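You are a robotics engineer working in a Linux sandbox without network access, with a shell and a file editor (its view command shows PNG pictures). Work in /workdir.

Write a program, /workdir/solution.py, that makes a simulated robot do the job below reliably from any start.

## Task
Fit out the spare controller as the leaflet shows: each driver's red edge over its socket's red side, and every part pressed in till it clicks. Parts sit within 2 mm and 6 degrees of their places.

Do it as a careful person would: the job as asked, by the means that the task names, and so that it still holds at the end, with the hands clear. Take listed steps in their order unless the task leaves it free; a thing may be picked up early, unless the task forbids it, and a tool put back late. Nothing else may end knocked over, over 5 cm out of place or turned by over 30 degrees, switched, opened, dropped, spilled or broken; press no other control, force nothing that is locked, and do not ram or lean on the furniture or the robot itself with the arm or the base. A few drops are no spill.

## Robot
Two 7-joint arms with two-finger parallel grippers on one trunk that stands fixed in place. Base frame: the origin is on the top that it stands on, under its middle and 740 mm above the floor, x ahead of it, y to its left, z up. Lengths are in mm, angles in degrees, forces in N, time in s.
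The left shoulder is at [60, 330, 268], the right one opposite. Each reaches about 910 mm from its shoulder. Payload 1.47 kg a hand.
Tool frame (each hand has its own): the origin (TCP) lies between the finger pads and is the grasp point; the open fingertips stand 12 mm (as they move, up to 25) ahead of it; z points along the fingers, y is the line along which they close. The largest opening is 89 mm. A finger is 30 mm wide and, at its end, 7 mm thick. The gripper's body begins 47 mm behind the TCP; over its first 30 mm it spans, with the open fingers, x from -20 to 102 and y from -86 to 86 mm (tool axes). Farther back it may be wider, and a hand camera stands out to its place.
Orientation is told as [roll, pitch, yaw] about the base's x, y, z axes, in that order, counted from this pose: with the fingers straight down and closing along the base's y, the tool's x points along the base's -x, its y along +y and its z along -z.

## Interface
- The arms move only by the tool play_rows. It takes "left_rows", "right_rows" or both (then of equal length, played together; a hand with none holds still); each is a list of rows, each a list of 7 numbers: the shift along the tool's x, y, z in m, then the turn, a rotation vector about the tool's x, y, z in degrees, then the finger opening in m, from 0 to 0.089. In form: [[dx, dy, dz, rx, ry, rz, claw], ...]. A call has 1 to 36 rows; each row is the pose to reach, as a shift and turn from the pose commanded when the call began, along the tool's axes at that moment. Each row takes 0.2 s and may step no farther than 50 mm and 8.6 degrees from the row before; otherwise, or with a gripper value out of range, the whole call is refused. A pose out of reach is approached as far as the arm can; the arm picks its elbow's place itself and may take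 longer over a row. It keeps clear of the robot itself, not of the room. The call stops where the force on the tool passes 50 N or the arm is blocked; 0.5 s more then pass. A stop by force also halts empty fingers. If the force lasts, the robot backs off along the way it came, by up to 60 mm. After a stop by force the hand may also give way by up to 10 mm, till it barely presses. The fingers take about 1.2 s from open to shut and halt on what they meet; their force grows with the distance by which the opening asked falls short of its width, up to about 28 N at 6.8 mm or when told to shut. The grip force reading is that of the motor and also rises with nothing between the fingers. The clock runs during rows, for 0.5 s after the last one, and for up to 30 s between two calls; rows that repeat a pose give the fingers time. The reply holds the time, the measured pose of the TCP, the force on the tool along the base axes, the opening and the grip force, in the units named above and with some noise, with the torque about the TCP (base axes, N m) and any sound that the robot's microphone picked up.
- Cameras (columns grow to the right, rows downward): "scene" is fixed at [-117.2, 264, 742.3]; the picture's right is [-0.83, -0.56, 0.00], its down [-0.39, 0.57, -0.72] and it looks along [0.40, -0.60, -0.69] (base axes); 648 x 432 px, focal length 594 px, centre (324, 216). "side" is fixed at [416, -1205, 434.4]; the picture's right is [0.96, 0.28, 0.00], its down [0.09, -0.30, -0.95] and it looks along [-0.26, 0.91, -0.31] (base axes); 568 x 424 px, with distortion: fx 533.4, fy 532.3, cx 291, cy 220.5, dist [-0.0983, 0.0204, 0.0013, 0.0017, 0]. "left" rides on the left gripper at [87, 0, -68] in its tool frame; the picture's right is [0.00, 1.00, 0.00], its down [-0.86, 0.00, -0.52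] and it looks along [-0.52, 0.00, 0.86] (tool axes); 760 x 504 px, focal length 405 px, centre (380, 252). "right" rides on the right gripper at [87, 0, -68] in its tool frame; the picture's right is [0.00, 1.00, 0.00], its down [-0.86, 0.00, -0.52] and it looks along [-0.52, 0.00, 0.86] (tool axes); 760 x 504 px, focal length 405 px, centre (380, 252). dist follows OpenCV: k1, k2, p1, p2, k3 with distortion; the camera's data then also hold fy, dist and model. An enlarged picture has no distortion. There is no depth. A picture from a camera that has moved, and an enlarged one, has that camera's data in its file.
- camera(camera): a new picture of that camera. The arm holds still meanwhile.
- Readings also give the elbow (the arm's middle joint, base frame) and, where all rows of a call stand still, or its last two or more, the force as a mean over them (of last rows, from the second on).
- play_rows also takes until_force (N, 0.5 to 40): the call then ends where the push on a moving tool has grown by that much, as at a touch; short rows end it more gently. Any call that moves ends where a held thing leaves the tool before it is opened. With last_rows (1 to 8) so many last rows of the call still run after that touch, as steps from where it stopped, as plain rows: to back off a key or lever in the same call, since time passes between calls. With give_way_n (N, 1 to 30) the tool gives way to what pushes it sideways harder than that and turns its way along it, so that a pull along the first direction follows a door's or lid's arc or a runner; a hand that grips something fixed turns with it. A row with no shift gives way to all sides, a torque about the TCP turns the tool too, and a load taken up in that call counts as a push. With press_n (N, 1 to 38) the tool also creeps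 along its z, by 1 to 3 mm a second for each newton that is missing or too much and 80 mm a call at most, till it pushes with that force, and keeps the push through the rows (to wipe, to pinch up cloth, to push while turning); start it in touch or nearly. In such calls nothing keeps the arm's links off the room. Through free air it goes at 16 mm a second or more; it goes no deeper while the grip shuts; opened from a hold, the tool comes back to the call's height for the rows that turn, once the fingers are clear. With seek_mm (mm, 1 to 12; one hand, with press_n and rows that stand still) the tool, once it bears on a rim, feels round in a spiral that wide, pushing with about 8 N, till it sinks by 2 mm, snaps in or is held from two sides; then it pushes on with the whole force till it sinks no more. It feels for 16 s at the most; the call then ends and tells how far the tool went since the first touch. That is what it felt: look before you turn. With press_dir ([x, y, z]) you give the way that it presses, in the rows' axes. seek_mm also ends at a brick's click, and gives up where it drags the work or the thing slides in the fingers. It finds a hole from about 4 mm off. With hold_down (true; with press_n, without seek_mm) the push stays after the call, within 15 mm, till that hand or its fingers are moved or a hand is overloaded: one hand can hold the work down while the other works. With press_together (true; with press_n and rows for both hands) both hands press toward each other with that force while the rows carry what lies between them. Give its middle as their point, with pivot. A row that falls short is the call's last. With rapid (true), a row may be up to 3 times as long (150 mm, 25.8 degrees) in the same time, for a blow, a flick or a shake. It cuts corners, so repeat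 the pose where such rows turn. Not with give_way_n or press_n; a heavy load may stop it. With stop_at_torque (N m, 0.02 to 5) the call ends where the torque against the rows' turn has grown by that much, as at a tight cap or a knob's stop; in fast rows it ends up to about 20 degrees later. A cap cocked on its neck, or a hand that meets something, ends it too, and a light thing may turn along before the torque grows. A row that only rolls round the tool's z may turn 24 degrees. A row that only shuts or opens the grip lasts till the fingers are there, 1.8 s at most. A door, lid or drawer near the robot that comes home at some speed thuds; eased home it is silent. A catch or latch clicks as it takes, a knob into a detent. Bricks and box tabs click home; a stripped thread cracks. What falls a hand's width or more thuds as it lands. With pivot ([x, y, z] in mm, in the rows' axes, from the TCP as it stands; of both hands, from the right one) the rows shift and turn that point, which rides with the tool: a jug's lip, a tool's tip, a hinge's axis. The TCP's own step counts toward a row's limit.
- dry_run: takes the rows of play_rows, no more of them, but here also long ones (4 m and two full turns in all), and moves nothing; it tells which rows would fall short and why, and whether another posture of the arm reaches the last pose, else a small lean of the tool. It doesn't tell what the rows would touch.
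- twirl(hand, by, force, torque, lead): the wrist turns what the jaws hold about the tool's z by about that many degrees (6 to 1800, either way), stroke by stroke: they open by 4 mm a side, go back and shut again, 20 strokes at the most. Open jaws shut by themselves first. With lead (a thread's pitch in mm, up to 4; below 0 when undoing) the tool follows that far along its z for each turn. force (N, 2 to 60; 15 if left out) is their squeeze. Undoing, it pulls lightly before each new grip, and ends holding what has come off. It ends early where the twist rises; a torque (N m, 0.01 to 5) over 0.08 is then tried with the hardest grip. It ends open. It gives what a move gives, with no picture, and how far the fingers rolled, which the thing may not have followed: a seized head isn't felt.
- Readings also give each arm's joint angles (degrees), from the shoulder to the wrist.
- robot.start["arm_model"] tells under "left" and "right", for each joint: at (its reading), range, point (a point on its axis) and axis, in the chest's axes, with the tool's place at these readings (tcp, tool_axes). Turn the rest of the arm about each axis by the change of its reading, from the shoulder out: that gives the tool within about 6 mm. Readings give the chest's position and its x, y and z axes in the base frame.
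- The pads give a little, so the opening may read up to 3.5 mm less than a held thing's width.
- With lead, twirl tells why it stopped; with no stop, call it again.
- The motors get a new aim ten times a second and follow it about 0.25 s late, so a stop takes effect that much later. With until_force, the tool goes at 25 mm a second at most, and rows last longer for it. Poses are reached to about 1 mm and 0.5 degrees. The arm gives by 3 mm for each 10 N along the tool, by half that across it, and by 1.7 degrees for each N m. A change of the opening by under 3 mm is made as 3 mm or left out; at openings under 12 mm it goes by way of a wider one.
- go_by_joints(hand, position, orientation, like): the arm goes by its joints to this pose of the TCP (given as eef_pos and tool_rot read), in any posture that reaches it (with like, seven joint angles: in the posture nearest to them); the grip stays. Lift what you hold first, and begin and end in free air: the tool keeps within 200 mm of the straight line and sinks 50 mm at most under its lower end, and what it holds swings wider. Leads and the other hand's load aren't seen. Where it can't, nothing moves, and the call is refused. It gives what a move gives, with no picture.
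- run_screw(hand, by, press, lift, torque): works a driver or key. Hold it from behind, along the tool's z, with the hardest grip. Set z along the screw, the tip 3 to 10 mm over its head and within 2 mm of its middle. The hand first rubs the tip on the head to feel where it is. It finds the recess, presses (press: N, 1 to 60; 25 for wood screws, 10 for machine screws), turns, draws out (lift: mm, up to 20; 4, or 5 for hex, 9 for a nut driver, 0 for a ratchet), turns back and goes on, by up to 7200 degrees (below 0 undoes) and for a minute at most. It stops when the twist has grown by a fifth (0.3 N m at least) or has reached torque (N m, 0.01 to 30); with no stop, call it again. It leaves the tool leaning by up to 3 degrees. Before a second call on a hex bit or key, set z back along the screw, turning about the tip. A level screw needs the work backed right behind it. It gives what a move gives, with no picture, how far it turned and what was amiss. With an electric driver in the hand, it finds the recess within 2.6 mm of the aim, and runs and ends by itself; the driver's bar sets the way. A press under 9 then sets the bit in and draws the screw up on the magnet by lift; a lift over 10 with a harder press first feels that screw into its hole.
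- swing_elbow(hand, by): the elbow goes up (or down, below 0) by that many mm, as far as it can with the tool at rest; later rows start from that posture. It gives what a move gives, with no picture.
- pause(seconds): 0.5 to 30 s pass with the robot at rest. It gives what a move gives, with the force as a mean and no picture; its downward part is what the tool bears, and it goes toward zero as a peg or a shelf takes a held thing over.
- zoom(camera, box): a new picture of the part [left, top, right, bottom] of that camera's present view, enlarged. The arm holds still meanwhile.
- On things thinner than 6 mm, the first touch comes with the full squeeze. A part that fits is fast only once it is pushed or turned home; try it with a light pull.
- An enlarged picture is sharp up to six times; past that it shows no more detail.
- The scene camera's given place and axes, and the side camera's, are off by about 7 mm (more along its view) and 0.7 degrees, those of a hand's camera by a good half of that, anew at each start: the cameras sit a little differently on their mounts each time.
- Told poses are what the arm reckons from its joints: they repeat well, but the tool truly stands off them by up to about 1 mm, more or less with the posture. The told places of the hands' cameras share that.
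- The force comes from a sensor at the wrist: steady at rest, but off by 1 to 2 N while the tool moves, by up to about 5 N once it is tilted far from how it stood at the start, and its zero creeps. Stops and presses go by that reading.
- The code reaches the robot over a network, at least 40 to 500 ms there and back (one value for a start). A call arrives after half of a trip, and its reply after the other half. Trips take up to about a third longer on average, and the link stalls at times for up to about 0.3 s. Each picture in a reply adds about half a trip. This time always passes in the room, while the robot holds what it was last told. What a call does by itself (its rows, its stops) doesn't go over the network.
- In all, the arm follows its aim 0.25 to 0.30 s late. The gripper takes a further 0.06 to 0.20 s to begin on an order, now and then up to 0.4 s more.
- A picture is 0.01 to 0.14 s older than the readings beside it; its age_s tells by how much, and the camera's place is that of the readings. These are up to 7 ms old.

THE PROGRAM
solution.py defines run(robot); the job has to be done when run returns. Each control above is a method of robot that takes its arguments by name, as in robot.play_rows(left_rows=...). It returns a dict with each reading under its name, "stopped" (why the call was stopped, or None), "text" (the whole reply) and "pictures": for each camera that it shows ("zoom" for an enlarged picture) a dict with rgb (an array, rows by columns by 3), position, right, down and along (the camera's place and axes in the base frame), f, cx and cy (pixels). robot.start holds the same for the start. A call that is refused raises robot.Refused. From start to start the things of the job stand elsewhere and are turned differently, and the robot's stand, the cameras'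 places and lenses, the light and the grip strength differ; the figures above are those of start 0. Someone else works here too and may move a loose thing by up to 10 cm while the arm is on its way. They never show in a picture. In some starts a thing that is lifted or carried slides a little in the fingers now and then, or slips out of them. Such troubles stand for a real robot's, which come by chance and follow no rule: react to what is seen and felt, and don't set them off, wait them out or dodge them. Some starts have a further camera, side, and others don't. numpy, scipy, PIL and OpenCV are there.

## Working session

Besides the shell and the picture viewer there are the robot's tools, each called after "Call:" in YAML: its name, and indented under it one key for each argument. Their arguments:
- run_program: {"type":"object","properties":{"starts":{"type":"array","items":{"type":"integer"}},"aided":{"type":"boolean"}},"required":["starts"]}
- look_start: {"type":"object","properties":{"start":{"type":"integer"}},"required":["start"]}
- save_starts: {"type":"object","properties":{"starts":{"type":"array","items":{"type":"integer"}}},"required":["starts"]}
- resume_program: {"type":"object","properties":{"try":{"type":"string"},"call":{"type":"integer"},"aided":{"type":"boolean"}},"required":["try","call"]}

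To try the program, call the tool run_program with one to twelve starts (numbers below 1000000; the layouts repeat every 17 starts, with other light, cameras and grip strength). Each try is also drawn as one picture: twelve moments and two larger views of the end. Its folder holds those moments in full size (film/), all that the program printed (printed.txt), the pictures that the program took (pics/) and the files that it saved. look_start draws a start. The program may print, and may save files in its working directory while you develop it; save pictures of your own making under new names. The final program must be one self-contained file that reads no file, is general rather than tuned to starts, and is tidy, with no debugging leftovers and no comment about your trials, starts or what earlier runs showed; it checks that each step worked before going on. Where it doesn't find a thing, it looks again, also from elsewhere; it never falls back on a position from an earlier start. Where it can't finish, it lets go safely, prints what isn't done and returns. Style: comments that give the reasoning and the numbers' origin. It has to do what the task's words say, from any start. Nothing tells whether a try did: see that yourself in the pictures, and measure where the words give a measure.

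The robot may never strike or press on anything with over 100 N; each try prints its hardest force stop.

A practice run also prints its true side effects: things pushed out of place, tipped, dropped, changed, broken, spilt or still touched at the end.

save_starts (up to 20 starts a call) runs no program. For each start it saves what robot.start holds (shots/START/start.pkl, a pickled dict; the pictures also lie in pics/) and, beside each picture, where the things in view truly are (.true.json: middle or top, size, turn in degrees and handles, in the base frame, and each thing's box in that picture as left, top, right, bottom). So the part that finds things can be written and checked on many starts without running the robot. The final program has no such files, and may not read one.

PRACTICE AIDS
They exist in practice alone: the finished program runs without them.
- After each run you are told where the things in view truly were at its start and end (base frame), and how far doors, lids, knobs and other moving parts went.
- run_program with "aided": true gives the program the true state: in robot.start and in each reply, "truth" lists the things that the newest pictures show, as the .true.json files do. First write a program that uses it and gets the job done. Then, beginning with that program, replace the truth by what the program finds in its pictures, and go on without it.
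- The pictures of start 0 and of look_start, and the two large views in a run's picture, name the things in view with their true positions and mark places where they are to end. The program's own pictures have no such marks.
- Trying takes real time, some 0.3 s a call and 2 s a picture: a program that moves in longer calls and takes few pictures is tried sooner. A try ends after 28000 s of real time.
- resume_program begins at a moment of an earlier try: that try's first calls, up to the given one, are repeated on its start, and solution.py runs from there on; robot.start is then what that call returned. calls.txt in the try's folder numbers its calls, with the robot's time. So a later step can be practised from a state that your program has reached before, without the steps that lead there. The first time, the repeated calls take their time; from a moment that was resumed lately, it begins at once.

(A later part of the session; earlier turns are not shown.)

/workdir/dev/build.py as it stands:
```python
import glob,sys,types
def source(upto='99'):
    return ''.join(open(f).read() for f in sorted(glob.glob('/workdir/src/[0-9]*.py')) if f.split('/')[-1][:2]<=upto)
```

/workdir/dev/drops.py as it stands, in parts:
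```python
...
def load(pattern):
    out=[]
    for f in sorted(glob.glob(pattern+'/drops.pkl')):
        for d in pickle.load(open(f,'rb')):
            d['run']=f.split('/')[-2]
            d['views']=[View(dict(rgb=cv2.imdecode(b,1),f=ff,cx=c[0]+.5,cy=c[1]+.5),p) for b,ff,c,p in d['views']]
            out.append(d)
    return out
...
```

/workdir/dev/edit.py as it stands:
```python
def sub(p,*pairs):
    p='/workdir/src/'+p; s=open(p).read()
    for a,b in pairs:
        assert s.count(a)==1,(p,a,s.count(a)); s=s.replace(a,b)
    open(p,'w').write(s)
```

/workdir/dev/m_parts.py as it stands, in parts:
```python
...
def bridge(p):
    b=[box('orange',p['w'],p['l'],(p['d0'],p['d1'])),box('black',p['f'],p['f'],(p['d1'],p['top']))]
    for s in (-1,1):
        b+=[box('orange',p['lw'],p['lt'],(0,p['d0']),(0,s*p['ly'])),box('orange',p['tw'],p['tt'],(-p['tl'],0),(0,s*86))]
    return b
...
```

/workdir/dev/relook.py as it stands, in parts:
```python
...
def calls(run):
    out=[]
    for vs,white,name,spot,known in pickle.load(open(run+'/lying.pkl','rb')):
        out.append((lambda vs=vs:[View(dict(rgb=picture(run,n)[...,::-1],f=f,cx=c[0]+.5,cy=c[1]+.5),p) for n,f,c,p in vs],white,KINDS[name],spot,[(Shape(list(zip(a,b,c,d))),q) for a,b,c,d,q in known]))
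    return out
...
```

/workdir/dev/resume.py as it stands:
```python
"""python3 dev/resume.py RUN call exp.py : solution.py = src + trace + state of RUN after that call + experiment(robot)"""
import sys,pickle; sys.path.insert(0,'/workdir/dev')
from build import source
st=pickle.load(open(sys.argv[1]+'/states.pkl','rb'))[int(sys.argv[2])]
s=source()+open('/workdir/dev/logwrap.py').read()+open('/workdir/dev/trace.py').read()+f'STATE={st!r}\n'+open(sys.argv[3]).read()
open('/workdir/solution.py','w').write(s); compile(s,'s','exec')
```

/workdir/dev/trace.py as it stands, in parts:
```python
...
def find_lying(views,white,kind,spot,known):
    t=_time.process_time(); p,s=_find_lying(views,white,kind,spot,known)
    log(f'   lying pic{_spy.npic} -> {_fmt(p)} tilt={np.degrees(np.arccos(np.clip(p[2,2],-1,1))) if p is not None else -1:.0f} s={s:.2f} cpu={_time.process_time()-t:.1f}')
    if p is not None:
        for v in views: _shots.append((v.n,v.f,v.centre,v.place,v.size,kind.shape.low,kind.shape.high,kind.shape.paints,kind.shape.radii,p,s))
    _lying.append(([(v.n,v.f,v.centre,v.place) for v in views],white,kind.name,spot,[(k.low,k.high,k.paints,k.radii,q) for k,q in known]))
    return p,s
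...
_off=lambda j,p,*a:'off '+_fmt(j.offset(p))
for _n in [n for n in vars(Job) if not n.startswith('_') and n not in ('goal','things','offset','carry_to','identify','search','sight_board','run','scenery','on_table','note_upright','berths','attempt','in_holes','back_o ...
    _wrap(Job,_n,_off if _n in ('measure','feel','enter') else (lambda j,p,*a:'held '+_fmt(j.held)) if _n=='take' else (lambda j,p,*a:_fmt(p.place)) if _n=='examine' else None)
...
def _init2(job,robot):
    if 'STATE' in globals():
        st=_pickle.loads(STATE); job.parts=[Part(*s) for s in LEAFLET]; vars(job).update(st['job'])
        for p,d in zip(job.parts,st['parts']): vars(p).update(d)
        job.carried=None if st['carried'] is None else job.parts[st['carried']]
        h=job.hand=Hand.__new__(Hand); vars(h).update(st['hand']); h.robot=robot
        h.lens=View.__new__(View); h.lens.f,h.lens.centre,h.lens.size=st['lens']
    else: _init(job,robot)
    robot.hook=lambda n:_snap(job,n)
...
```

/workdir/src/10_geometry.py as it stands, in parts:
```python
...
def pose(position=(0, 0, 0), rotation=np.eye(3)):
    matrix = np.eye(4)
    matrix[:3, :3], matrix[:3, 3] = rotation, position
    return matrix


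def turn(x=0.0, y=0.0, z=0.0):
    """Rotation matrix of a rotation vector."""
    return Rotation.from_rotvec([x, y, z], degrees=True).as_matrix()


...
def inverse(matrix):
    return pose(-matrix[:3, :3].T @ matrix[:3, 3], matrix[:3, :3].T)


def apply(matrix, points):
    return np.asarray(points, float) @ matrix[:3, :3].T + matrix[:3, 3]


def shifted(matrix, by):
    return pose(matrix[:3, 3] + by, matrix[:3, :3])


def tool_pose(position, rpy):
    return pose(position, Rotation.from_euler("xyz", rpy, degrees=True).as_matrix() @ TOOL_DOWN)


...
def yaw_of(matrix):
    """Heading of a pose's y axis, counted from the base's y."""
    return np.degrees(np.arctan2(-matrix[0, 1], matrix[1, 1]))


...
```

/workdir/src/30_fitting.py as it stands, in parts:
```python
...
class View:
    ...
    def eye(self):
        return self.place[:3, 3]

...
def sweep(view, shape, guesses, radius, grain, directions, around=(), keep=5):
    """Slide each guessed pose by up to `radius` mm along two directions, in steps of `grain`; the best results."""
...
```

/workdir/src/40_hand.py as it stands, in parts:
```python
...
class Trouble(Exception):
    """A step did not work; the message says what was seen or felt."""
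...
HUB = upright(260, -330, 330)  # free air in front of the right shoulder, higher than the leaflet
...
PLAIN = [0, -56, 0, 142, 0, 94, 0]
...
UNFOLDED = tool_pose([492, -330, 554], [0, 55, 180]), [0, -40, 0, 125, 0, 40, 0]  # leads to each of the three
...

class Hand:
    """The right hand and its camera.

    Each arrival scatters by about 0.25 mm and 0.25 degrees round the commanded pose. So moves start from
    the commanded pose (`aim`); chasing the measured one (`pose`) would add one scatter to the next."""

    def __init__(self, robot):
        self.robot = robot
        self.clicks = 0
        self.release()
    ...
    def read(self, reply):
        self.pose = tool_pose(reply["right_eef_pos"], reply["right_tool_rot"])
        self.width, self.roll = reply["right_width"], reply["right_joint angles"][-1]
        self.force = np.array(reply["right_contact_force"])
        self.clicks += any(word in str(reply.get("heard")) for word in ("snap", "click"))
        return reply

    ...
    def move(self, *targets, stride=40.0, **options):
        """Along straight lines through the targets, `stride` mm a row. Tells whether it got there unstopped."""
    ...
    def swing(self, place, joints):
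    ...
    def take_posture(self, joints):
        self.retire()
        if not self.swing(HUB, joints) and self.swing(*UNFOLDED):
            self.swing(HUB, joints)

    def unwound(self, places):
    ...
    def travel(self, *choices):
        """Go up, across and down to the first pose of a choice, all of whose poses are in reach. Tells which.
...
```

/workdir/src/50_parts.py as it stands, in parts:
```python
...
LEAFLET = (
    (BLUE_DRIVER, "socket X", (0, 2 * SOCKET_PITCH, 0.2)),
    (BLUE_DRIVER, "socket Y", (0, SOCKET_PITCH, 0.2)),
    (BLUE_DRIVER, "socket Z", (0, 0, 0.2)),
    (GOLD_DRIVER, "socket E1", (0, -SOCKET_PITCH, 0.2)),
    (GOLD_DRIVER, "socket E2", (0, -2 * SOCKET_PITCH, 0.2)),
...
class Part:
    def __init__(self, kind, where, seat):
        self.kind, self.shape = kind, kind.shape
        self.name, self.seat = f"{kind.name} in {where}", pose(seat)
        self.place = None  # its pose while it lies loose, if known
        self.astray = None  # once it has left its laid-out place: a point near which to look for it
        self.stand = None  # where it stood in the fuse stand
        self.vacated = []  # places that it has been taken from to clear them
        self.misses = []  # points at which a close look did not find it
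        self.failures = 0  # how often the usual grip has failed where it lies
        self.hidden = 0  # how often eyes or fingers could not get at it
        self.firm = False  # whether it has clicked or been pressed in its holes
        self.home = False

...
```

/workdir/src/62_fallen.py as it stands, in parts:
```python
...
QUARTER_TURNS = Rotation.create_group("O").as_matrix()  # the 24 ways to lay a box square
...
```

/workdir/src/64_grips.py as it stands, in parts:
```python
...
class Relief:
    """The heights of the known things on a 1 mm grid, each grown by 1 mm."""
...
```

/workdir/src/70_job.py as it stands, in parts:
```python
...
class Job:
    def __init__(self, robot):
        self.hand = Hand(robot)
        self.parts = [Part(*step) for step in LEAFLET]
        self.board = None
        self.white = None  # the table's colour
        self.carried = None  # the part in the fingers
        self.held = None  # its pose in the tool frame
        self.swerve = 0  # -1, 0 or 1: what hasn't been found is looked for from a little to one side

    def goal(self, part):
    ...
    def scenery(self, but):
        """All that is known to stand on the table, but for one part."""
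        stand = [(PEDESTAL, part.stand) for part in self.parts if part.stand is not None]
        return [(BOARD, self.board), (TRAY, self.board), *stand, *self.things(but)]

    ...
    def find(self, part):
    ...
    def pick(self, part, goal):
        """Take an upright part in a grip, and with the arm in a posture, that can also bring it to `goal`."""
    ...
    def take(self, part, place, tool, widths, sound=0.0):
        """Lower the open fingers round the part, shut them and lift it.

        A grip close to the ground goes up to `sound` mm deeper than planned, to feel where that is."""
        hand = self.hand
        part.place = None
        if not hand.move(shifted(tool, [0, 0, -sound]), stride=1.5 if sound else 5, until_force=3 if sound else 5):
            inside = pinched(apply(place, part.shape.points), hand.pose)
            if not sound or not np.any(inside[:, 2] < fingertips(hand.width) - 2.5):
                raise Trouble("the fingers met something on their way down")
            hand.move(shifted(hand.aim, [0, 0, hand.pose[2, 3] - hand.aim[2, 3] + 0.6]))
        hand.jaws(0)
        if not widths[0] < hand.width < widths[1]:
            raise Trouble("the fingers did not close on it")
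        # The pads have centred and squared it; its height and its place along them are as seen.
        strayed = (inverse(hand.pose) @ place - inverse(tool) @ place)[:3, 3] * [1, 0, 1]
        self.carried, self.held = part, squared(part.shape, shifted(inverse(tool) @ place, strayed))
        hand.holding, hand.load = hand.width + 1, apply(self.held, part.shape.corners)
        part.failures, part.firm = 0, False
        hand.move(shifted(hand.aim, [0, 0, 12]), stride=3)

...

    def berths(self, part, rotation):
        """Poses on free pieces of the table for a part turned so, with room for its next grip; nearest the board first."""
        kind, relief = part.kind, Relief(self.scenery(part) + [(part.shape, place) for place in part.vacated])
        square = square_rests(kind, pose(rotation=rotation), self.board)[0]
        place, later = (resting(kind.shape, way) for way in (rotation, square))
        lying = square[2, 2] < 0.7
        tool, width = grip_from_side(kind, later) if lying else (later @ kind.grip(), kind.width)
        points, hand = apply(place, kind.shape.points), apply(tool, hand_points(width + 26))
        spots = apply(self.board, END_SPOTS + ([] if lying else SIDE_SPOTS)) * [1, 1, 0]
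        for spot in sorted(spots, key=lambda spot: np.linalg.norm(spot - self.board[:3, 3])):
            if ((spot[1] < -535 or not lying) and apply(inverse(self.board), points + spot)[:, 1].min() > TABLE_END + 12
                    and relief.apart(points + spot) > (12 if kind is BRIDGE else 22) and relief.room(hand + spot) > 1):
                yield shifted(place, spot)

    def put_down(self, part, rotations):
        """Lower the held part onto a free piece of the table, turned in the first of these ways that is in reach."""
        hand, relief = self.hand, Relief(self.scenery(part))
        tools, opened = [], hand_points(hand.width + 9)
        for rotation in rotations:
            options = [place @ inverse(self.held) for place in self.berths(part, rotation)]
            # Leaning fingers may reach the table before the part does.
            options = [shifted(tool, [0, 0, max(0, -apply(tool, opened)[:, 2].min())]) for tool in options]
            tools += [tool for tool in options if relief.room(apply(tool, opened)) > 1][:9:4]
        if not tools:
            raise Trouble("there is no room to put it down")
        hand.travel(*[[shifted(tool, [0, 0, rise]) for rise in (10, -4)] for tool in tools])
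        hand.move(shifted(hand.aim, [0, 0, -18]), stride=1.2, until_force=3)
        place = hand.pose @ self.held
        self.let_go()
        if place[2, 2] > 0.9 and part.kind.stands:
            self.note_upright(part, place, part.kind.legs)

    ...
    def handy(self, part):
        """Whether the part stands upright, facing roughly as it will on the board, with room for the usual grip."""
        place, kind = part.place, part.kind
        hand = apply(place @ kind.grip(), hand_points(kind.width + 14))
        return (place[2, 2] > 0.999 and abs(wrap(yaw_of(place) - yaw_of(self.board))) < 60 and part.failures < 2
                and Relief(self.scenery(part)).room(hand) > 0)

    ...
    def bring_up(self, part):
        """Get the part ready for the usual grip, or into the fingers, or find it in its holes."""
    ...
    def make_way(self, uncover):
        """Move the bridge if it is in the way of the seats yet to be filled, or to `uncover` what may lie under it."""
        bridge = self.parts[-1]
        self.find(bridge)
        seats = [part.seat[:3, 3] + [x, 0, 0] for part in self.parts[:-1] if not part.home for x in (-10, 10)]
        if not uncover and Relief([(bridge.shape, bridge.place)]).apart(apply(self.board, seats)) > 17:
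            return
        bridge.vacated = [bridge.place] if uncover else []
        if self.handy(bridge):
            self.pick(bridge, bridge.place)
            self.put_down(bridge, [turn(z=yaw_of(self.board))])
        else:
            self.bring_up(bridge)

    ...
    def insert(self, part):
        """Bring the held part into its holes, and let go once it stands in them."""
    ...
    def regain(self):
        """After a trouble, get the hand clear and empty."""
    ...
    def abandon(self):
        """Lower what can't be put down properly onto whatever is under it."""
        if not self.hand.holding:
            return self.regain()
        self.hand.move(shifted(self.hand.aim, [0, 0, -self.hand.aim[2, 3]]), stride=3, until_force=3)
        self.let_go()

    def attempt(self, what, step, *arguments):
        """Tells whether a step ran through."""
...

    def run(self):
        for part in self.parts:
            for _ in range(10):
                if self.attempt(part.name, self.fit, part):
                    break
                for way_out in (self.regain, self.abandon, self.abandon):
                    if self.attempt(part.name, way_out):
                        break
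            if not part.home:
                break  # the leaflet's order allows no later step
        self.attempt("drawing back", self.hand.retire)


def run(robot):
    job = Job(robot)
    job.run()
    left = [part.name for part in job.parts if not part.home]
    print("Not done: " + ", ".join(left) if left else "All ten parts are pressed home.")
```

```bash
cd /workdir && python3 - <<'E'
exec(open('dev/edit.py').read())
sub('70_job.py',('''        bridge.vacated = [bridge.place] if uncover else []
        if self.handy(bridge):
            self.pick(bridge, bridge.place)
            self.put_down(bridge, [turn(z=yaw_of(self.board))])
''','''        square = turn(z=yaw_of(self.board))
        if not list(self.berths(bridge, square)):
            raise Trouble("there is no room to put the bridge aside")
        if self.handy(bridge):
            self.pick(bridge, bridge.place)
            self.put_down(bridge, [square])
'''),
('''        self.find(bridge)
        seats''','''        self.find(bridge)
        bridge.vacated = [bridge.place] if uncover else []
        seats'''))
s=open('dev/trace.py').read()
s=s.replace("job.parts=[Part(*s) for s in LEAFLET]; vars","job.parts=[Part(*s) for s in LEAFLET]; job.swerve=0; vars").replace("'bring_up','make_way')","'bring_up','make_way','make_ready')")
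open('dev/trace.py','w').write(s)
open('dev/go_on.py','w').write('''# resume: finish the part in hand only
def experiment(robot):
    job=Job(robot); part=next(p for p in job.parts if not p.home)
    for _ in range(6):
        if job.attempt(part.name,job.fit,part): break
        for way_out in (job.regain,job.abandon,job.abandon):
            if job.attempt(part.name,way_out): break
    print(part.name,part.home)
''')
E
python3 dev/resume.py runs/032_start31 140 dev/go_on.py; sed -n 138,142p runs/032_start31/calls.txt | cut -c1-100
```

```text
138 216.5 s play_rows
139 218.0 s play_rows
140 219.9 s play_rows
141 222.2 s play_rows
142 222.5 s dry_run
```

Call:
resume_program:
  try: "032_start31"
  call: 140

```text
start 31: the program ran to its end; ended at 1038 s after 751 calls; force stops 0; side effects: none; picture: runs/033_start31/film.png
truly, at the start (base frame, mm): blue stepper driver middle [141.0, -159.0, 16.0], turned -82.0 degrees; blue stepper driver middle [185.0, -103.0, 16.0], turned -82.0 degrees; blue stepper driver middle [244.0, -145.0, 16.0], turned -82.0 degrees; gold stepper driver middle [192.0, -152.0, 16.0], turned -82.0 degrees; gold stepper driver middle [133.0, -110.0, 16.0], turned -82.0 degrees; red fuse middle [283.0, -516.0, 15.0], turned -115.0 degrees; blue fuse middle [199.0, -478.0, 15.0], turned -115.0 degrees; yellow fuse middle [241.0, -497.0, 15.0], turned -115.0 degrees; bed relay middle [324.0, -536.0, 22.0], turned -115.0 degrees; fan bridge middle [352.0, -299.0, 22.0], turned -92.0 degrees; carriage wheel middle [230.0, -12.0, 17.0], turned -90.0 degrees; wheel stand middle [230.0, -12.0, 9.0], turned -90.0 degrees; fuse stand middle [262.0, -507.0, 7.0], turned -115.0 degrees; carriage leaflet middle [549.0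, 188.0, 133.0], turned -90.0 degrees; thumb nut middle [266.0, 160.0, 41.0], turned -90.0 degrees; antistatic mat middle [188.0, -127.0, 2.0], turned -82.0 degrees
truly, at the end (base frame, mm): blue stepper driver middle [277.0, -305.0, 26.0], turned -90.0 degrees; blue stepper driver middle [277.0, -276.0, 26.0], turned -90.0 degrees; blue stepper driver middle [277.0, -247.0, 26.0], turned -90.0 degrees; gold stepper driver middle [140.0, -309.0, 7.0], turned -44.0 degrees; gold stepper driver middle [133.0, -110.0, 16.0], turned -82.0 degrees; red fuse middle [283.0, -516.0, 15.0], turned -115.0 degrees; blue fuse middle [199.0, -478.0, 15.0], turned -115.0 degrees; yellow fuse middle [241.0, -497.0, 15.0], turned -115.0 degrees; bed relay middle [324.0, -536.0, 22.0], turned -115.0 degrees; fan bridge middle [260.0, -326.0, 27.0], turned -80.0 degrees; controller leaflet middle [558.0, -316.0, 133.0], turned -74.0 degrees; carriage wheel middle [230.0, -12.0, 17.0], turned -90.0 degrees; wheel stand middle [230.0, -12.0, 9.0], turned -90.0 degrees; fuse stand middle [262.0, -507.0, 7.0], turned -115.0 degrees; carriage leaflet middle [549.0, 188.0, 133.0], turned -90.0 degrees; thumb nut middle [266.0, 160.0, 41.0], turned -90.0 degrees
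gold driver in socket E1: it is out of reach
gold driver in socket E1: it is not found
gold driver in socket E1: it is out of reach
gold driver in socket E1: it is out of reach
gold driver in socket E1: it is not found
gold driver in socket E1: the arm was stopped on its way
gold driver in socket E1: it is not found
gold driver in socket E1 False
```

```bash
cd /workdir && grep -n "^>>\|^<<\|lying" runs/033_start31/log.txt | grep -v "handy\|turnable" | cut -c1-170 | head -90
```

```text
1:>> fit gold driver in socket E1
2:>> examine gold driver in socket E1 [ 229.6 -234.9   92.5]
13:   lying pic10 -> None tilt=-1 s=0.00 cpu=0.2
14:<< examine None None
15:>> hunt gold driver in socket E1
38:>> examine gold driver in socket E1 [ 139.6  -300.37   12.  ]
60:   lying pic53 -> [ 144.39 -312.3     9.42][  46.99 -112.75  -90.52] tilt=102 s=0.68 cpu=14.3
61:<< examine None [ 144.39 -312.3     9.42][  46.99 -112.75  -90.52]
62:<< hunt None 
67:>> fetch gold driver in socket E1
436:<< TROUBLE fetch it is out of reach
437:<< TROUBLE fit it is out of reach
438:>> regain
441:<< regain None 
442:>> fit gold driver in socket E1
443:>> examine gold driver in socket E1 [ 140.64 -308.59    8.26]
465:   lying pic444 -> [ 144.44 -311.58    8.21][  46.12 -112.56  -96.93] tilt=100 s=0.37 cpu=27.1
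466:<< examine None None
467:>> hunt gold driver in socket E1
480:>> examine gold driver in socket E1 [ 139.1 -300.7   12. ]
502:   lying pic477 -> [ 142.11 -313.18    7.16][  51.1  -115.5   -96.18] tilt=103 s=0.45 cpu=29.3
503:<< examine None None
508:<< hunt None 
509:<< TROUBLE fit it is not found
510:>> regain
513:<< regain None 
514:>> fit gold driver in socket E1
515:>> examine gold driver in socket E1 [ 140.64 -308.59    8.26]
537:   lying pic504 -> [ 142.71 -303.95   16.46][-155.88  -47.71   47.95] tilt=146 s=0.22 cpu=15.9
538:<< examine None None
539:>> hunt gold driver in socket E1
553:>> examine gold driver in socket E1 [ 139.36 -301.2    12.  ]
575:   lying pic538 -> [ 140.66 -304.48    9.23][ 93.6  -21.86 109.1 ] tilt=78 s=0.26 cpu=28.7
576:<< examine None None
581:<< hunt None 
584:>> pick fan bridge in its posts [ 351.69 -299.21    7.  ][ 0.    0.   -2.34]
591:>> take fan bridge in its posts [ 351.   -299.17    7.01][ 0.    0.   -2.26] [ 351.   -299.17   57.9 ][179.96  -3.55   0.  ] (38.0, 42.0)
595:<< take None held [ 0.07  0.   51.09][180.  -0.   0.]
596:<< pick None 
597:>> put_down fan bridge in its posts list
613:<< TROUBLE put_down it is out of reach
614:<< TROUBLE fit it is out of reach
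615:>> regain
617:>> put_down fan bridge in its posts list
644:<< TROUBLE put_down it is out of reach
645:<< TROUBLE regain it is out of reach
646:>> abandon
651:>> let_go
655:<< let_go None 
656:<< abandon None 
657:>> fit gold driver in socket E1
658:>> examine gold driver in socket E1 [ 140.64 -308.59    8.26]
686:   lying pic626 -> [ 144.56 -310.94   10.89][ 67.63 -66.    71.16] tilt=87 s=0.21 cpu=14.2
687:<< examine None None
688:>> hunt gold driver in socket E1
705:<< hunt None 
706:<< TROUBLE fit it is not found
707:>> regain
710:<< regain None 
711:>> fit gold driver in socket E1
712:>> examine gold driver in socket E1 [ 140.64 -308.59    8.26]
743:<< TROUBLE examine the arm was stopped on its way
744:<< TROUBLE fit the arm was stopped on its way
745:>> regain
748:<< regain None 
749:>> fit gold driver in socket E1
750:>> examine gold driver in socket E1 [ 140.64 -308.59    8.26]
776:   lying pic701 -> [ 138.09 -314.43    5.48][  20.42 -116.46 -117.5 ] tilt=90 s=0.30 cpu=26.3
777:<< examine None None
778:>> hunt gold driver in socket E1
791:>> examine gold driver in socket E1 [ 139.76 -300.62   12.  ]
813:   lying pic734 -> [ 139.98 -310.16    8.22][  25.66 -116.95 -112.  ] tilt=93 s=0.28 cpu=28.4
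814:<< examine None None
815:>> examine gold driver in socket E1 [ 231.19 -285.42   12.  ]
827:   lying pic745 -> None tilt=-1 s=0.00 cpu=0.2
828:<< examine None None
833:<< hunt None 
834:<< TROUBLE fit it is not found
835:>> regain
838:<< regain None 
```

```bash
cd /workdir && sed -n '598,612p;738,743p' runs/033_start31/log.txt | cut -c1-330; sed -n 67,436p runs/033_start31/log.txt | grep -o "would fall short.*" | sed -E 's/[0-9.]+//g' | cut -c1-200 | sort | uniq -c | sort -rn | head -8
```

```text
#551 dry {'right_rows': '4x..[  -2.11 -218.56   15.73    0.      0.     -1.94    0.  ]'} -> 'right hand would fall short: row 2, 3, 4 (row 2: the arm would meet the other arm; short by 83.0 mm and 0.0 degrees; no clear posture reaches the last pose from here; it does with the tool turned by [15.0, 0.0, 0.0] degrees about the bas
#552 play_rows {'right_rows': '8x..[ -89.84   34.21 -260.18    0.      0.      0.      0.  ]'} t=738.3 p=[260.2, -329.6, 330.5] r=[0.2, -0.1, 177.5] F=[-0.4, 0.1, 0.1] T=[0.0, -0.08, -0.01] w=40.0 g=28.0 q=[69, -73, -28, 138, -29, 110, 52] stop=None ["right joints allow a turn about the tool's z of: [250.0, -320.0]"]
#553 go_by_joints {'hand': 'right', 'position': [260.0, -330.0, 330.0], 'orientation': [0.0, 0.0, 180.0], 'like': [66, -37, -35, 126, 159, -86, -142]} REFUSED it found no way there; nothing moved
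#554 go_by_joints {'hand': 'right', 'position': [492.0, -330.0, 554.0], 'orientation': [0.0, 54.999999999999986, 180.0], 'like': [0, -40, 0, 125, 0, 40, 0]} t=741.2 p=[492.2, -330.0, 553.3] r=[0.0, 55.0, 179.8] F=[0.1, 0.2, -0.6] T=[-0.01, -0.01, -0.01] w=40.0 g=27.8 q=[0, -40, 0, 125, 0, 40, 0] stop=None []
#555 go_by_joints {'hand': 'right', 'position': [260.0, -330.0, 330.0], 'orientation': [0.0, 0.0, 180.0], 'like': [66, -37, -35, 126, 159, -86, -142]} REFUSED it found no way there; nothing moved
#556 dry {'right_rows': '4x..[-486.61 -248.64  175.4    -0.06  -55.      0.11    0.  ]'} -> 'right hand would fall short: row 2, 3, 4 (row 2: the arm would meet the other arm; short by 98.0 mm and 12.0 degrees; no clear posture reaches the last pose from here; it does with the tool turned by [15.0, 0.0, 0.0] degrees about the ba
#557 play_rows {'right_rows': '10x..[-316.1     0.81  -62.13    0.      0.      0.      0.  ]'} t=746.4 p=[259.8, -330.7, 330.0] r=[-0.1, 55.1, 179.8] F=[0.2, 0.4, -0.4] T=[-0.03, 0.01, -0.04] w=40.0 g=28.7 q=[-116, -116, -14, 169, 57, 132, -70] stop=None ["right joints allow a turn about the tool's z of: [70.0, -100.0]"]
#558 go_by_joints {'hand': 'right', 'position': [260.0, -330.0, 330.0], 'orientation': [0.0, 0.0, 180.0], 'like': [-66, -37, 35, 126, -159, -86, 142]} REFUSED it found no way there; nothing moved
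#559 go_by_joints {'hand': 'right', 'position': [492.0, -330.0, 554.0], 'orientation': [0.0, 54.999999999999986, 180.0], 'like': [0, -40, 0, 125, 0, 40, 0]} REFUSED it found no way there; nothing moved
#560 dry {'right_rows': '4x..[-170.48 -249.63  237.56   -0.06  -55.      0.11    0.  ]'} -> "right hand would fall short: row 2, 3, 4 (row 2: the arm would meet the robot's body; short by 293.0 mm and 47.0 degrees; no clear posture reaches the last pose from here; it does with the tool turned by [15.0, 0.0, 0.0] degrees about th
#561 play_rows {'right_rows': '2x..[ 0.03 -0.18  0.04  0.    0.    0.    0.  ]'} t=748.8 p=[259.7, -331.1, 330.7] r=[-0.1, 55.0, 179.8] F=[0.1, 0.5, -0.5] T=[-0.03, 0.01, -0.06] w=40.0 g=27.8 q=[-118, -115, -14, 169, 57, 133, -71] stop=None ["right joints allow a turn about the tool's z of: [70.0, -100.0]"]
#562 go_by_joints {'hand': 'right', 'position': [260.0, -330.0, 330.0], 'orientation': [0.0, 0.0, 180.0], 'like': [0, -56, 0, 142, 0, 94, 0]} REFUSED it found no way there; nothing moved
#563 go_by_joints {'hand': 'right', 'position': [492.0, -330.0, 554.0], 'orientation': [0.0, 54.999999999999986, 180.0], 'like': [0, -40, 0, 125, 0, 40, 0]} t=753.1 p=[492.0, -329.5, 554.0] r=[0.3, 54.9, -179.8] F=[0.1, 0.4, -0.6] T=[-0.04, -0.02, -0.05] w=40.0 g=28.0 q=[0, -40, 0, 125, 0, 40, 0] stop=None []
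#564 go_by_joints {'hand': 'right', 'position': [260.0, -330.0, 330.0], 'orientation': [0.0, 0.0, 180.0], 'like': [0, -56, 0, 142, 0, 94, 0]} t=755.2 p=[259.4, -330.0, 329.3] r=[0.0, 0.0, 179.9] F=[0.3, 0.5, -0.2] T=[-0.06, 0.04, 0.0] w=40.0 g=27.8 q=[0, -56, 0, 142, 0, 94, 0] stop=None []
#565 dry {'right_rows': '4x..[  97.8  -249.28  275.21    0.      0.      0.22    0.  ]'} -> 'right hand would fall short: row 2, 3, 4 (row 2: the arm would meet the other arm; short by 75.0 mm and 0.0 degrees; no clear posture reaches the last pose from here; it does with the tool turned by [15.0, 0.0, 0.0] degrees about the bas
#670 dry {'right_rows': '3x..[ 24.7  170.27   0.     0.     0.     0.    80.  ]'} -> "right hand would fall short: row 2, 3 (row 2: the arm would meet the robot's body; short by 162.0 mm and 0.0 degrees; another posture of the arm reaches the last pose)"
#671 dry {'right_rows': '3x..[ 49.7  170.27   0.     0.     0.     0.    80.  ]'} -> "right hand would fall short: row 2, 3 (row 2: the arm would meet the robot's body; short by 167.0 mm and 0.0 degrees; another posture of the arm reaches the last pose)"
#672 dry {'right_rows': '3x..[ 74.7  170.27   0.     0.     0.     0.    80.  ]'} -> "right hand would fall short: row 2, 3 (row 2: the arm would meet the robot's body; short by 171.0 mm and 0.0 degrees; another posture of the arm reaches the last pose)"
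#673 dry {'right_rows': '3x..[ 99.7  170.27   0.     0.     0.     0.    80.  ]'} -> 'every row is in reach'
#674 play_rows {'right_rows': '7x..[ 99.7  170.27   0.     0.     0.     0.    80.  ]'} t=900.8 p=[141.4, -247.7, 109.8] r=[-0.2, 0.2, -165.4] F=[-0.3, 0.5, 0.1] T=[-0.04, -0.04, 0.0] w=79.6 g=0.1 q=[142, -79, -50, 176, 130, -81, -56] stop=None ["right hand out of reach, approached as far as the arm can: row 2 (row 2: the arm wo
<< TROUBLE examine the arm was stopped on its way
    113 would fall short: row , , , , ,  (row : the arm would meet the robot's body; short by  mm and  degrees; another posture of the arm reaches the last pose)"
     95 would fall short: row , , , , ,  (row : the arm would meet the robot's body; short by  mm and  degrees; no clear posture reaches the last pose from here)"
     51 would fall short: row , , , ,  (row : the arm would meet the robot's body; short by  mm and  degrees; another posture of the arm reaches the last pose)"
     31 would fall short: row , , , , , ,  (row : the arm would meet the robot's body; short by  mm and  degrees; another posture of the arm reaches the last pose)"
     21 would fall short: row , , , , , ,  (row : the arm would meet the robot's body; short by  mm and  degrees; no clear posture reaches the last pose from here)"
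     12 would fall short: row , , , , , , ,  (row : the arm would meet the robot's body; short by  mm and  degrees; another posture of the arm reaches the last pose)"
      3 would fall short: row , , , , ,  (row : the arm would meet the robot's body; short by  mm and  degrees; no clear posture reaches the last pose from here; it does with the tool turned by [-, -, ] degre
      2 would fall short: row , , , , ,  (row : the arm would meet the robot's body; short by  mm and  degrees; no clear posture reaches the last pose from here; it does with the tool turned by [, , -] degree
```

```bash
cd /workdir && python3 - <<'E'
import pickle,glob
for n in range(17):
    s=pickle.load(open(f'shots/{n}/start.pkl','rb')); print(n,s['left_eef_pos'],s['left_tool_rot'],s['right_eef_pos'],s['right_tool_rot'])
E
```

```text
0 [462.5, -17.4, 243.7] [0.0, 0.0, 0.0] [68.1, -730.7, 328.0] [-0.1, -0.1, 0.0]
1 [462.3, -17.9, 259.3] [0.0, 0.0, 0.0] [363.5, -432.8, 312.4] [0.0, 0.0, 0.0]
2 [453.6, -91.2, 280.9] [0.0, 0.0, 0.0] [68.3, -730.4, 279.4] [0.0, 0.0, 0.0]
3 [459.9, -56.8, 220.9] [-0.1, -0.1, 0.0] [68.3, -730.5, 331.0] [-0.1, 0.0, 0.0]
4 [462.3, -20.1, 312.6] [0.0, 0.0, -0.1] [68.6, -730.7, 290.1] [0.0, 0.0, 0.1]
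5 [384.1, -76.8, 321.8] [0.0, 0.0, 0.0] [68.4, -730.5, 313.9] [0.0, 0.0, 0.0]
6 [390.3, -29.6, 330.2] [0.0, 0.0, 0.0] [68.4, -730.4, 280.2] [0.0, 0.0, 0.0]
7 [462.5, -8.4, 245.3] [0.0, 0.0, 0.0] [68.4, -729.9, 265.7] [0.0, 0.0, 0.1]
8 [390.0, -36.7, 319.5] [0.0, 0.0, 0.0] [68.1, -730.4, 284.5] [0.0, 0.1, 0.0]
9 [462.2, -17.8, 270.6] [0.0, 0.0, -0.1] [68.2, -730.9, 321.2] [0.0, 0.0, 0.0]
10 [454.1, -87.1, 266.1] [0.0, 0.0, -0.1] [68.5, -730.4, 245.9] [0.0, 0.0, 0.0]
11 [390.3, -32.4, 304.7] [0.0, 0.0, 0.0] [69.3, -730.3, 287.5] [0.0, 0.0, 0.1]
12 [390.4, -33.4, 324.7] [0.0, 0.0, 0.0] [68.4, -730.3, 255.9] [0.0, 0.0, 0.0]
13 [462.6, -2.5, 329.3] [0.0, 0.0, -0.1] [68.2, -730.7, 349.8] [0.1, -0.1, -0.1]
14 [459.5, -54.4, 220.6] [0.0, 0.0, 0.0] [68.2, -730.2, 281.2] [0.1, 0.0, 0.0]
15 [462.0, -25.3, 272.3] [0.0, 0.0, -0.1] [68.5, -730.4, 350.9] [0.0, 0.0, 0.0]
16 [453.8, -89.4, 273.5] [0.0, 0.0, 0.0] [68.4, -730.8, 255.8] [-0.1, 0.0, 0.0]
```

```bash
cd /workdir && python3 - <<'E'
exec(open('dev/edit.py').read())
sub('50_parts.py',("""        self.vacated = []  # places that it has been taken from to clear them
""",""))
sub('40_hand.py',
("""        if not self.swing(HUB, joints) and self.swing(*UNFOLDED):
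            self.swing(HUB, joints)
""","""        if not self.swing(HUB, joints) and self.swing(*UNFOLDED) and not self.swing(HUB, joints):
            self.swing(HUB, PLAIN)
"""),
('''class Hand:
''','''def park_left(robot):
    """The idle left hand hangs where the right arm may have to reach: draw it up and back, before its own shoulder."""
    at = tool_pose(robot.start["left_eef_pos"], robot.start["left_tool_rot"])
    shift = apply(inverse(at), [350, 300, 380]) / 1000
    robot.play_rows(left_rows=[[*map(float, shift * step / 16), 0, 0, 0, 0.089] for step in range(1, 17)])


class Hand:
'''))
sub('70_job.py',
('''    def berths(self, part, rotation):
        """Poses on free pieces of the table for a part turned so, with room for its next grip; nearest the board first."""
        kind, relief = part.kind, Relief(self.scenery(part) + [(part.shape, place) for place in part.vacated])
''','''    def berths(self, part, rotation, avoid=()):
        """Poses on free pieces of the table for a part turned so, with room for its next grip; nearest the board first."""
        kind, relief = part.kind, Relief([*self.scenery(part), *avoid])
'''),
("def put_down(self, part, rotations):","def put_down(self, part, rotations, avoid=()):"),
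("for place in self.berths(part, rotation)]","for place in self.berths(part, rotation, avoid)]"),
('''        bridge.vacated = [bridge.place] if uncover else []
''','''        there = [(bridge.shape, bridge.place)]
'''),
("if not uncover and Relief([(bridge.shape, bridge.place)]).apart","if not uncover and Relief(there).apart"),
('''        square = turn(z=yaw_of(self.board))
        if not list(self.berths(bridge, square)):
            raise Trouble("there is no room to put the bridge aside")
        if self.handy(bridge):
            self.pick(bridge, bridge.place)
            self.put_down(bridge, [square])
        else:
            self.bring_up(bridge)
''','''        if not self.handy(bridge):
            return self.bring_up(bridge)
        square, avoid = turn(z=yaw_of(self.board)), there if uncover else []
        berth = next(self.berths(bridge, square, avoid), None)
        if berth is None:
            raise Trouble("there is no room to put the bridge aside")
        self.pick(bridge, berth)
        self.put_down(bridge, [square], avoid)
'''),
('''        self.held = None  # its pose in the tool frame
''','''        self.held = None  # its pose in the tool frame
        self.taken_at = None  # the tool's pose when it was gripped
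'''),
('''        part.failures, part.firm = 0, False
''','''        self.taken_at, part.failures, part.firm = hand.pose, 0, False
'''),
('''        """Lower what can't be put down properly onto whatever is under it."""
        if not self.hand.holding:
            return self.regain()
        self.hand.move(shifted(self.hand.aim, [0, 0, -self.hand.aim[2, 3]]), stride=3, until_force=3)
''','''        """Lower what can't be put down properly where it was taken from, or else onto whatever is under it."""
        hand = self.hand
        if not hand.holding:
            return self.regain()
        with contextlib.suppress(OutOfReach):
            hand.travel([shifted(self.taken_at, [0, 0, 12])])
        hand.move(shifted(hand.aim, [0, 0, -hand.aim[2, 3]]), stride=3, until_force=3)
'''),
('''    def run(self):
''','''    def run(self):
        self.attempt("parking the left hand", park_left, self.hand.robot)
'''))
E
grep -n "left\|def __getattr__" dev/logwrap.py | head; python3 dev/resume.py runs/032_start32 182 dev/go_on.py
```

```text
12:    def __getattr__(s, name):
27:                known = ('time_s', 'left_', 'right_', 'chest')
```

Call:
resume_program:
  try: "032_start32"
  call: 182

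```text
start 32: the program ran to its end; ended at 830 s after 308 calls; force stops 0; side effects: none; picture: runs/034_start32/film.png
truly, at the start (base frame, mm): blue stepper driver middle [177.0, -263.0, 16.0], turned -97.0 degrees; blue stepper driver middle [235.0, -219.0, 16.0], turned -97.0 degrees; blue stepper driver middle [280.0, -275.0, 16.0], turned -97.0 degrees; gold stepper driver middle [229.0, -269.0, 16.0], turned -97.0 degrees; gold stepper driver middle [183.0, -213.0, 16.0], turned -97.0 degrees; red fuse middle [202.0, -612.0, 15.0], turned -98.0 degrees; blue fuse middle [111.0, -598.0, 15.0], turned -98.0 degrees; yellow fuse middle [157.0, -605.0, 15.0], turned -98.0 degrees; bed relay middle [248.0, -618.0, 22.0], turned -98.0 degrees; fan bridge middle [347.0, -493.0, 22.0], turned -107.0 degrees; carriage leaflet middle [549.0, 88.0, 133.0], turned -90.0 degrees; fuse stand middle [180.0, -608.0, 7.0], turned -98.0 degrees; thumb nut middle [266.0, 60.0, 41.0], turned -90.0 degrees; carriage wheel middle [266.0, 60.0, 19.0], turned -90.0 degrees; thumb nut middle [266.0, 116.0, 41.0], turned -90.0 degrees; front plate middle [236.0, 88.0, 38.0], turned -90.0 degrees
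truly, at the end (base frame, mm): blue stepper driver middle [277.0, -376.0, 26.0], turned -90.0 degrees; blue stepper driver middle [277.0, -347.0, 26.0], turned -90.0 degrees; blue stepper driver middle [277.0, -405.0, 26.0], turned -90.0 degrees; gold stepper driver middle [277.0, -463.0, 26.0], turned -90.0 degrees; gold stepper driver middle [277.0, -434.0, 26.0], turned -90.0 degrees; red fuse middle [202.0, -612.0, 15.0], turned -98.0 degrees; blue fuse middle [111.0, -598.0, 15.0], turned -98.0 degrees; yellow fuse middle [157.0, -605.0, 15.0], turned -98.0 degrees; bed relay middle [248.0, -618.0, 22.0], turned -98.0 degrees; fan bridge middle [356.0, -280.0, 22.0], turned -90.0 degrees; fuse stand middle [180.0, -608.0, 7.0], turned -98.0 degrees; carriage leaflet middle [549.0, 88.0, 133.0], turned -90.0 degrees; antistatic mat middle [232.0, -244.0, 2.0], turned -97.0 degrees; controller leaflet middle [531.0, -478.0, 133.0], turned -97.0 degrees; thumb nut middle [266.0, 60.0, 41.0], turned -90.0 degrees; carriage wheel middle [266.0, 60.0, 19.0], turned -90.0 degrees
gold driver in socket E2: it is not found
gold driver in socket E2: it is not found
gold driver in socket E2: it is not found
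gold driver in socket E2: it is not found
gold driver in socket E2: it is not found
gold driver in socket E2 True
```

```bash
cd /workdir && grep -n "^>> examine\|TROUBLE fit\|lying\|>> pick\|>> fetch\|>> turn" runs/034_start32/log.txt | cut -c1-170 | head -60
```

```text
2:>> examine gold driver in socket E2 [ 276.2 -462.7   92.9]
13:   lying pic10 -> None tilt=-1 s=0.00 cpu=0.2
33:<< TROUBLE fit it is not found
39:>> examine gold driver in socket E2 [ 276.2 -462.7   92.9]
50:   lying pic38 -> None tilt=-1 s=0.00 cpu=0.2
61:>> examine gold driver in socket E2 [ 292.43 -590.92   12.  ]
72:   lying pic56 -> [ 304.44 -588.82    9.93][ 10.69 -87.68   7.95] tilt=88 s=0.40 cpu=24.4
85:>> pick fan bridge in its posts [ 356.24 -279.84    7.  ][0.   0.   0.11]
108:<< TROUBLE fit it is not found
114:>> examine gold driver in socket E2 [ 276.2 -462.7   92.9]
125:   lying pic90 -> None tilt=-1 s=0.00 cpu=0.2
132:>> examine gold driver in socket E2 [ 292.42 -590.1    12.  ]
143:   lying pic104 -> [ 294.91 -589.35    8.45][-10.46  97.99   5.43] tilt=98 s=0.33 cpu=24.4
158:<< TROUBLE fit it is not found
164:>> examine gold driver in socket E2 [ 276.2 -462.7   92.9]
175:   lying pic128 -> None tilt=-1 s=0.00 cpu=0.2
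182:>> examine gold driver in socket E2 [ 292.2  -587.41   12.  ]
193:   lying pic142 -> [ 304.06 -586.73    7.91][-70.35 -88.86  72.09] tilt=102 s=0.88 cpu=12.0
198:>> turnable gold driver in socket E2
200:>> fetch gold driver in socket E2
229:>> examine gold driver in socket E2 [ 337.22 -540.09    9.57]
240:   lying pic171 -> [ 335.8  -542.65   19.34][-124.63   -1.62 -129.34] tilt=88 s=0.30 cpu=23.8
247:>> examine gold driver in socket E2 [ 336.2  -547.81   12.  ]
258:   lying pic185 -> [ 334.63 -544.23    6.57][-75.24  49.04 -52.65] tilt=86 s=0.32 cpu=24.9
273:<< TROUBLE fit it is not found
279:>> examine gold driver in socket E2 [ 337.22 -540.09    9.57]
290:   lying pic209 -> [ 337.3 -542.8    6. ][-73.49  32.28 -31.54] tilt=79 s=0.29 cpu=24.0
301:>> examine gold driver in socket E2 [ 335.96 -548.21   12.  ]
312:   lying pic227 -> [ 335.21 -542.73    7.24][-75.26  21.15 -27.26] tilt=77 s=0.30 cpu=24.7
323:<< TROUBLE fit it is not found
329:>> examine gold driver in socket E2 [ 337.22 -540.09    9.57]
340:   lying pic247 -> [ 336.94 -542.81    6.83][-80.24  21.77 -44.06] tilt=81 s=0.29 cpu=24.6
347:>> examine gold driver in socket E2 [ 336.46 -548.73   12.  ]
358:   lying pic261 -> [ 337.44 -536.1     7.36][ -11.65 -135.3   108.35] tilt=103 s=0.89 cpu=11.6
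363:>> turnable gold driver in socket E2
365:>> turn_up gold driver in socket E2
395:>> pick gold driver in socket E2 [ 276.6 -463.    20.2][0.07 0.02 0.11]
```

```bash
cd /workdir && cat dev/relook.py; python3 dev/show.py runs/034_start32 3 0.55 -165 -168 -171 165 168 171 255 258 261 2>&1 | tail -1
```

```text
"""python3 dev/relook.py RUN [i..]: rerun logged find_lying calls, draw"""
import sys,time; sys.path.insert(0,'/workdir/dev')
from show import *
KINDS={k.name:k for k,_,_ in LEAFLET}
def calls(run):
    out=[]
    for vs,white,name,spot,known in pickle.load(open(run+'/lying.pkl','rb')):
        out.append((lambda vs=vs:[View(dict(rgb=picture(run,n)[...,::-1],f=f,cx=c[0]+.5,cy=c[1]+.5),p) for n,f,c,p in vs],white,KINDS[name],spot,[(Shape(list(zip(a,b,c,d))),q) for a,b,c,d,q in known]))
    return out
if __name__=='__main__':
    C=calls(sys.argv[1]); ims=[]
    for i in map(int,sys.argv[2:]):
        vs,white,kind,spot,known=C[i]; vs=vs(); p,s=find_lying(vs,white,kind,spot,known)
        print(i,kind.name,None if p is None else (apply(p,kind.shape.middle),round(np.degrees(np.arccos(p[2,2])))),round(s,2))
        for v in vs:
            im=v.rgb[...,::-1].copy() if p is None else draw(v,kind.shape,p,known)
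            for o in patches(v,white,kind.paint,spot[2],12,known): cv2.polylines(im,[v.project(np.c_[o,np.full(len(o),spot[2])]).astype(np.int32)],True,(0,255,255),1)
            ims.append(im)
    sheet(ims,'/tmp/s.png',3,0.55)
```

View /tmp/s.png

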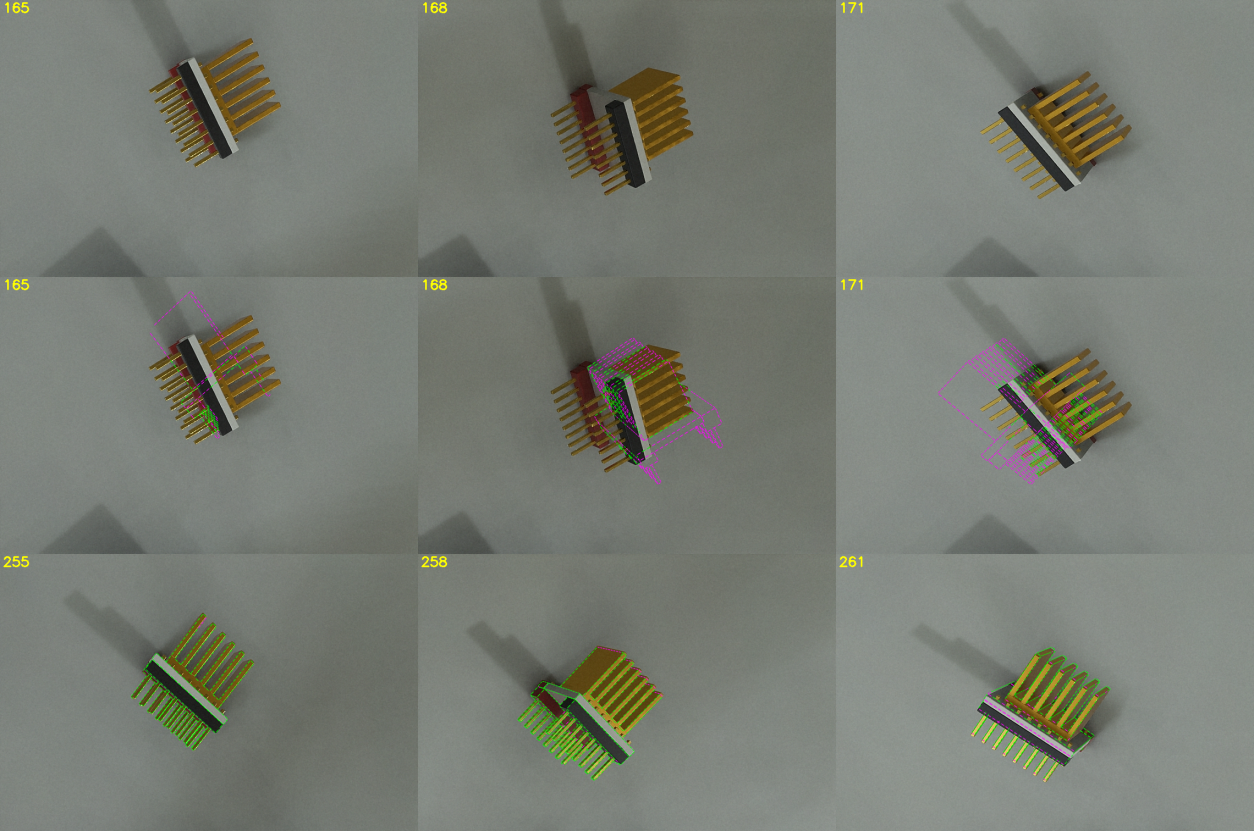

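```bash
cd /workdir && cat dev/relall.py && cat > /tmp/c.py <<'E'
import sys,time; sys.path.insert(0,'/workdir/dev')
import relook; from relook import *
G=find_lying.__globals__
def mk(tips,step,keep,own):
  def fit_flat(views,kind,middle):
    shape,radius=kind.shape,11
    sides=[turn(*t*np.cross(side[:,2],[0,0,-1]))@side for side in QUARTER_TURNS for t in (tips if abs(side[2,2])<.5 else tips[:1])]
    c=shape.box_corners[shape.paints==kind.paint].reshape(-1,3); mid=(c.min(0)+c.max(0))/2 if own else shape.middle
    guesses=[pose(middle,turn(z=yaw)@side)@pose(-mid) for side in sides for yaw in range(0,90,step)]
    ray=middle-views[0].eye
    ways=np.array([way/np.linalg.norm(way) for way in (ray,np.cross(ray,middle-views[1].eye))])
    return [place for guess in sweep(views[0],shape,guesses,radius,radius/14,np.eye(3)[:2],keep=keep) for place in sweep(views[1],shape,[guess],radius/2,radius/14,ways,keep=1)]
  return fit_flat
G['fit_flat']=mk(*eval(sys.argv[1]))
out=[]
for run,idx in (('runs/034_start32',(2,4,6,7,8,9,10,11,12)),('runs/033_start31',(1,2,3,4,5))):
    C=calls(run)
    for i in idx:
        vs,white,kind,spot,known=C[i]; t=time.time(); p,s=find_lying(vs(),white,kind,spot,known); out.append(f'{s:.2f}/{time.time()-t:.0f}s')
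print(sys.argv[1],*out)
E
export OMP_NUM_THREADS=1; python3 /tmp/c.py "((12,),10,16,0)" & python3 /tmp/c.py "((12,),6,24,1)"; wait
```

```text
"""python3 dev/relall.py RUN.. : rerun all logged find_lying calls, compare with the log"""
import sys,re; sys.path.insert(0,'/workdir/dev')
from relook import *
J=[]
for run in sys.argv[1:]:
    old=re.findall(r'lying pic(\d+) .* s=(\S+)',open(run+'/log.txt').read())
    J+=[(run,i,c,o) for i,(c,o) in enumerate(zip(calls(run),old))]
def one(k):
    run,i,(vs,white,kind,spot,known),o=J[k]; t=time.process_time(); p,s=find_lying(vs(),white,kind,spot,known)
    return f"{run[5:].replace('_start','/')}:{i} {kind.name[:6]} {o[1]}->{s:.2f} "+('' if p is None else f"{apply(p,kind.shape.middle).round().astype(int)} {np.degrees(np.arccos(p[2,2])):.0f}° {time.process_time()-t:.0f}s")
if __name__=='__main__':
    import multiprocessing as mp; cv2.setNumThreads(0)
    R=[r for r in mp.Pool(2).map(one,range(len(J)),1) if '0.00->0.00' not in r]
    print('\n'.join(' | '.join(R[i:i+3]) for i in range(0,len(R),3)))
((12,),10,16,0) 0.52/25s 0.34/25s 0.88/12s 0.31/25s 0.30/25s 0.30/25s 0.31/25s 0.30/26s 0.89/12s 0.75/17s 0.21/18s 0.45/32s 0.67/18s 0.75/19s
((12,),6,24,1) 0.65/16s 0.31/28s 0.88/15s 0.28/28s 0.26/27s 0.34/27s 0.29/28s 0.32/28s 0.89/15s 0.74/23s 0.28/38s 0.45/39s 0.66/35s 0.75/24s
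```

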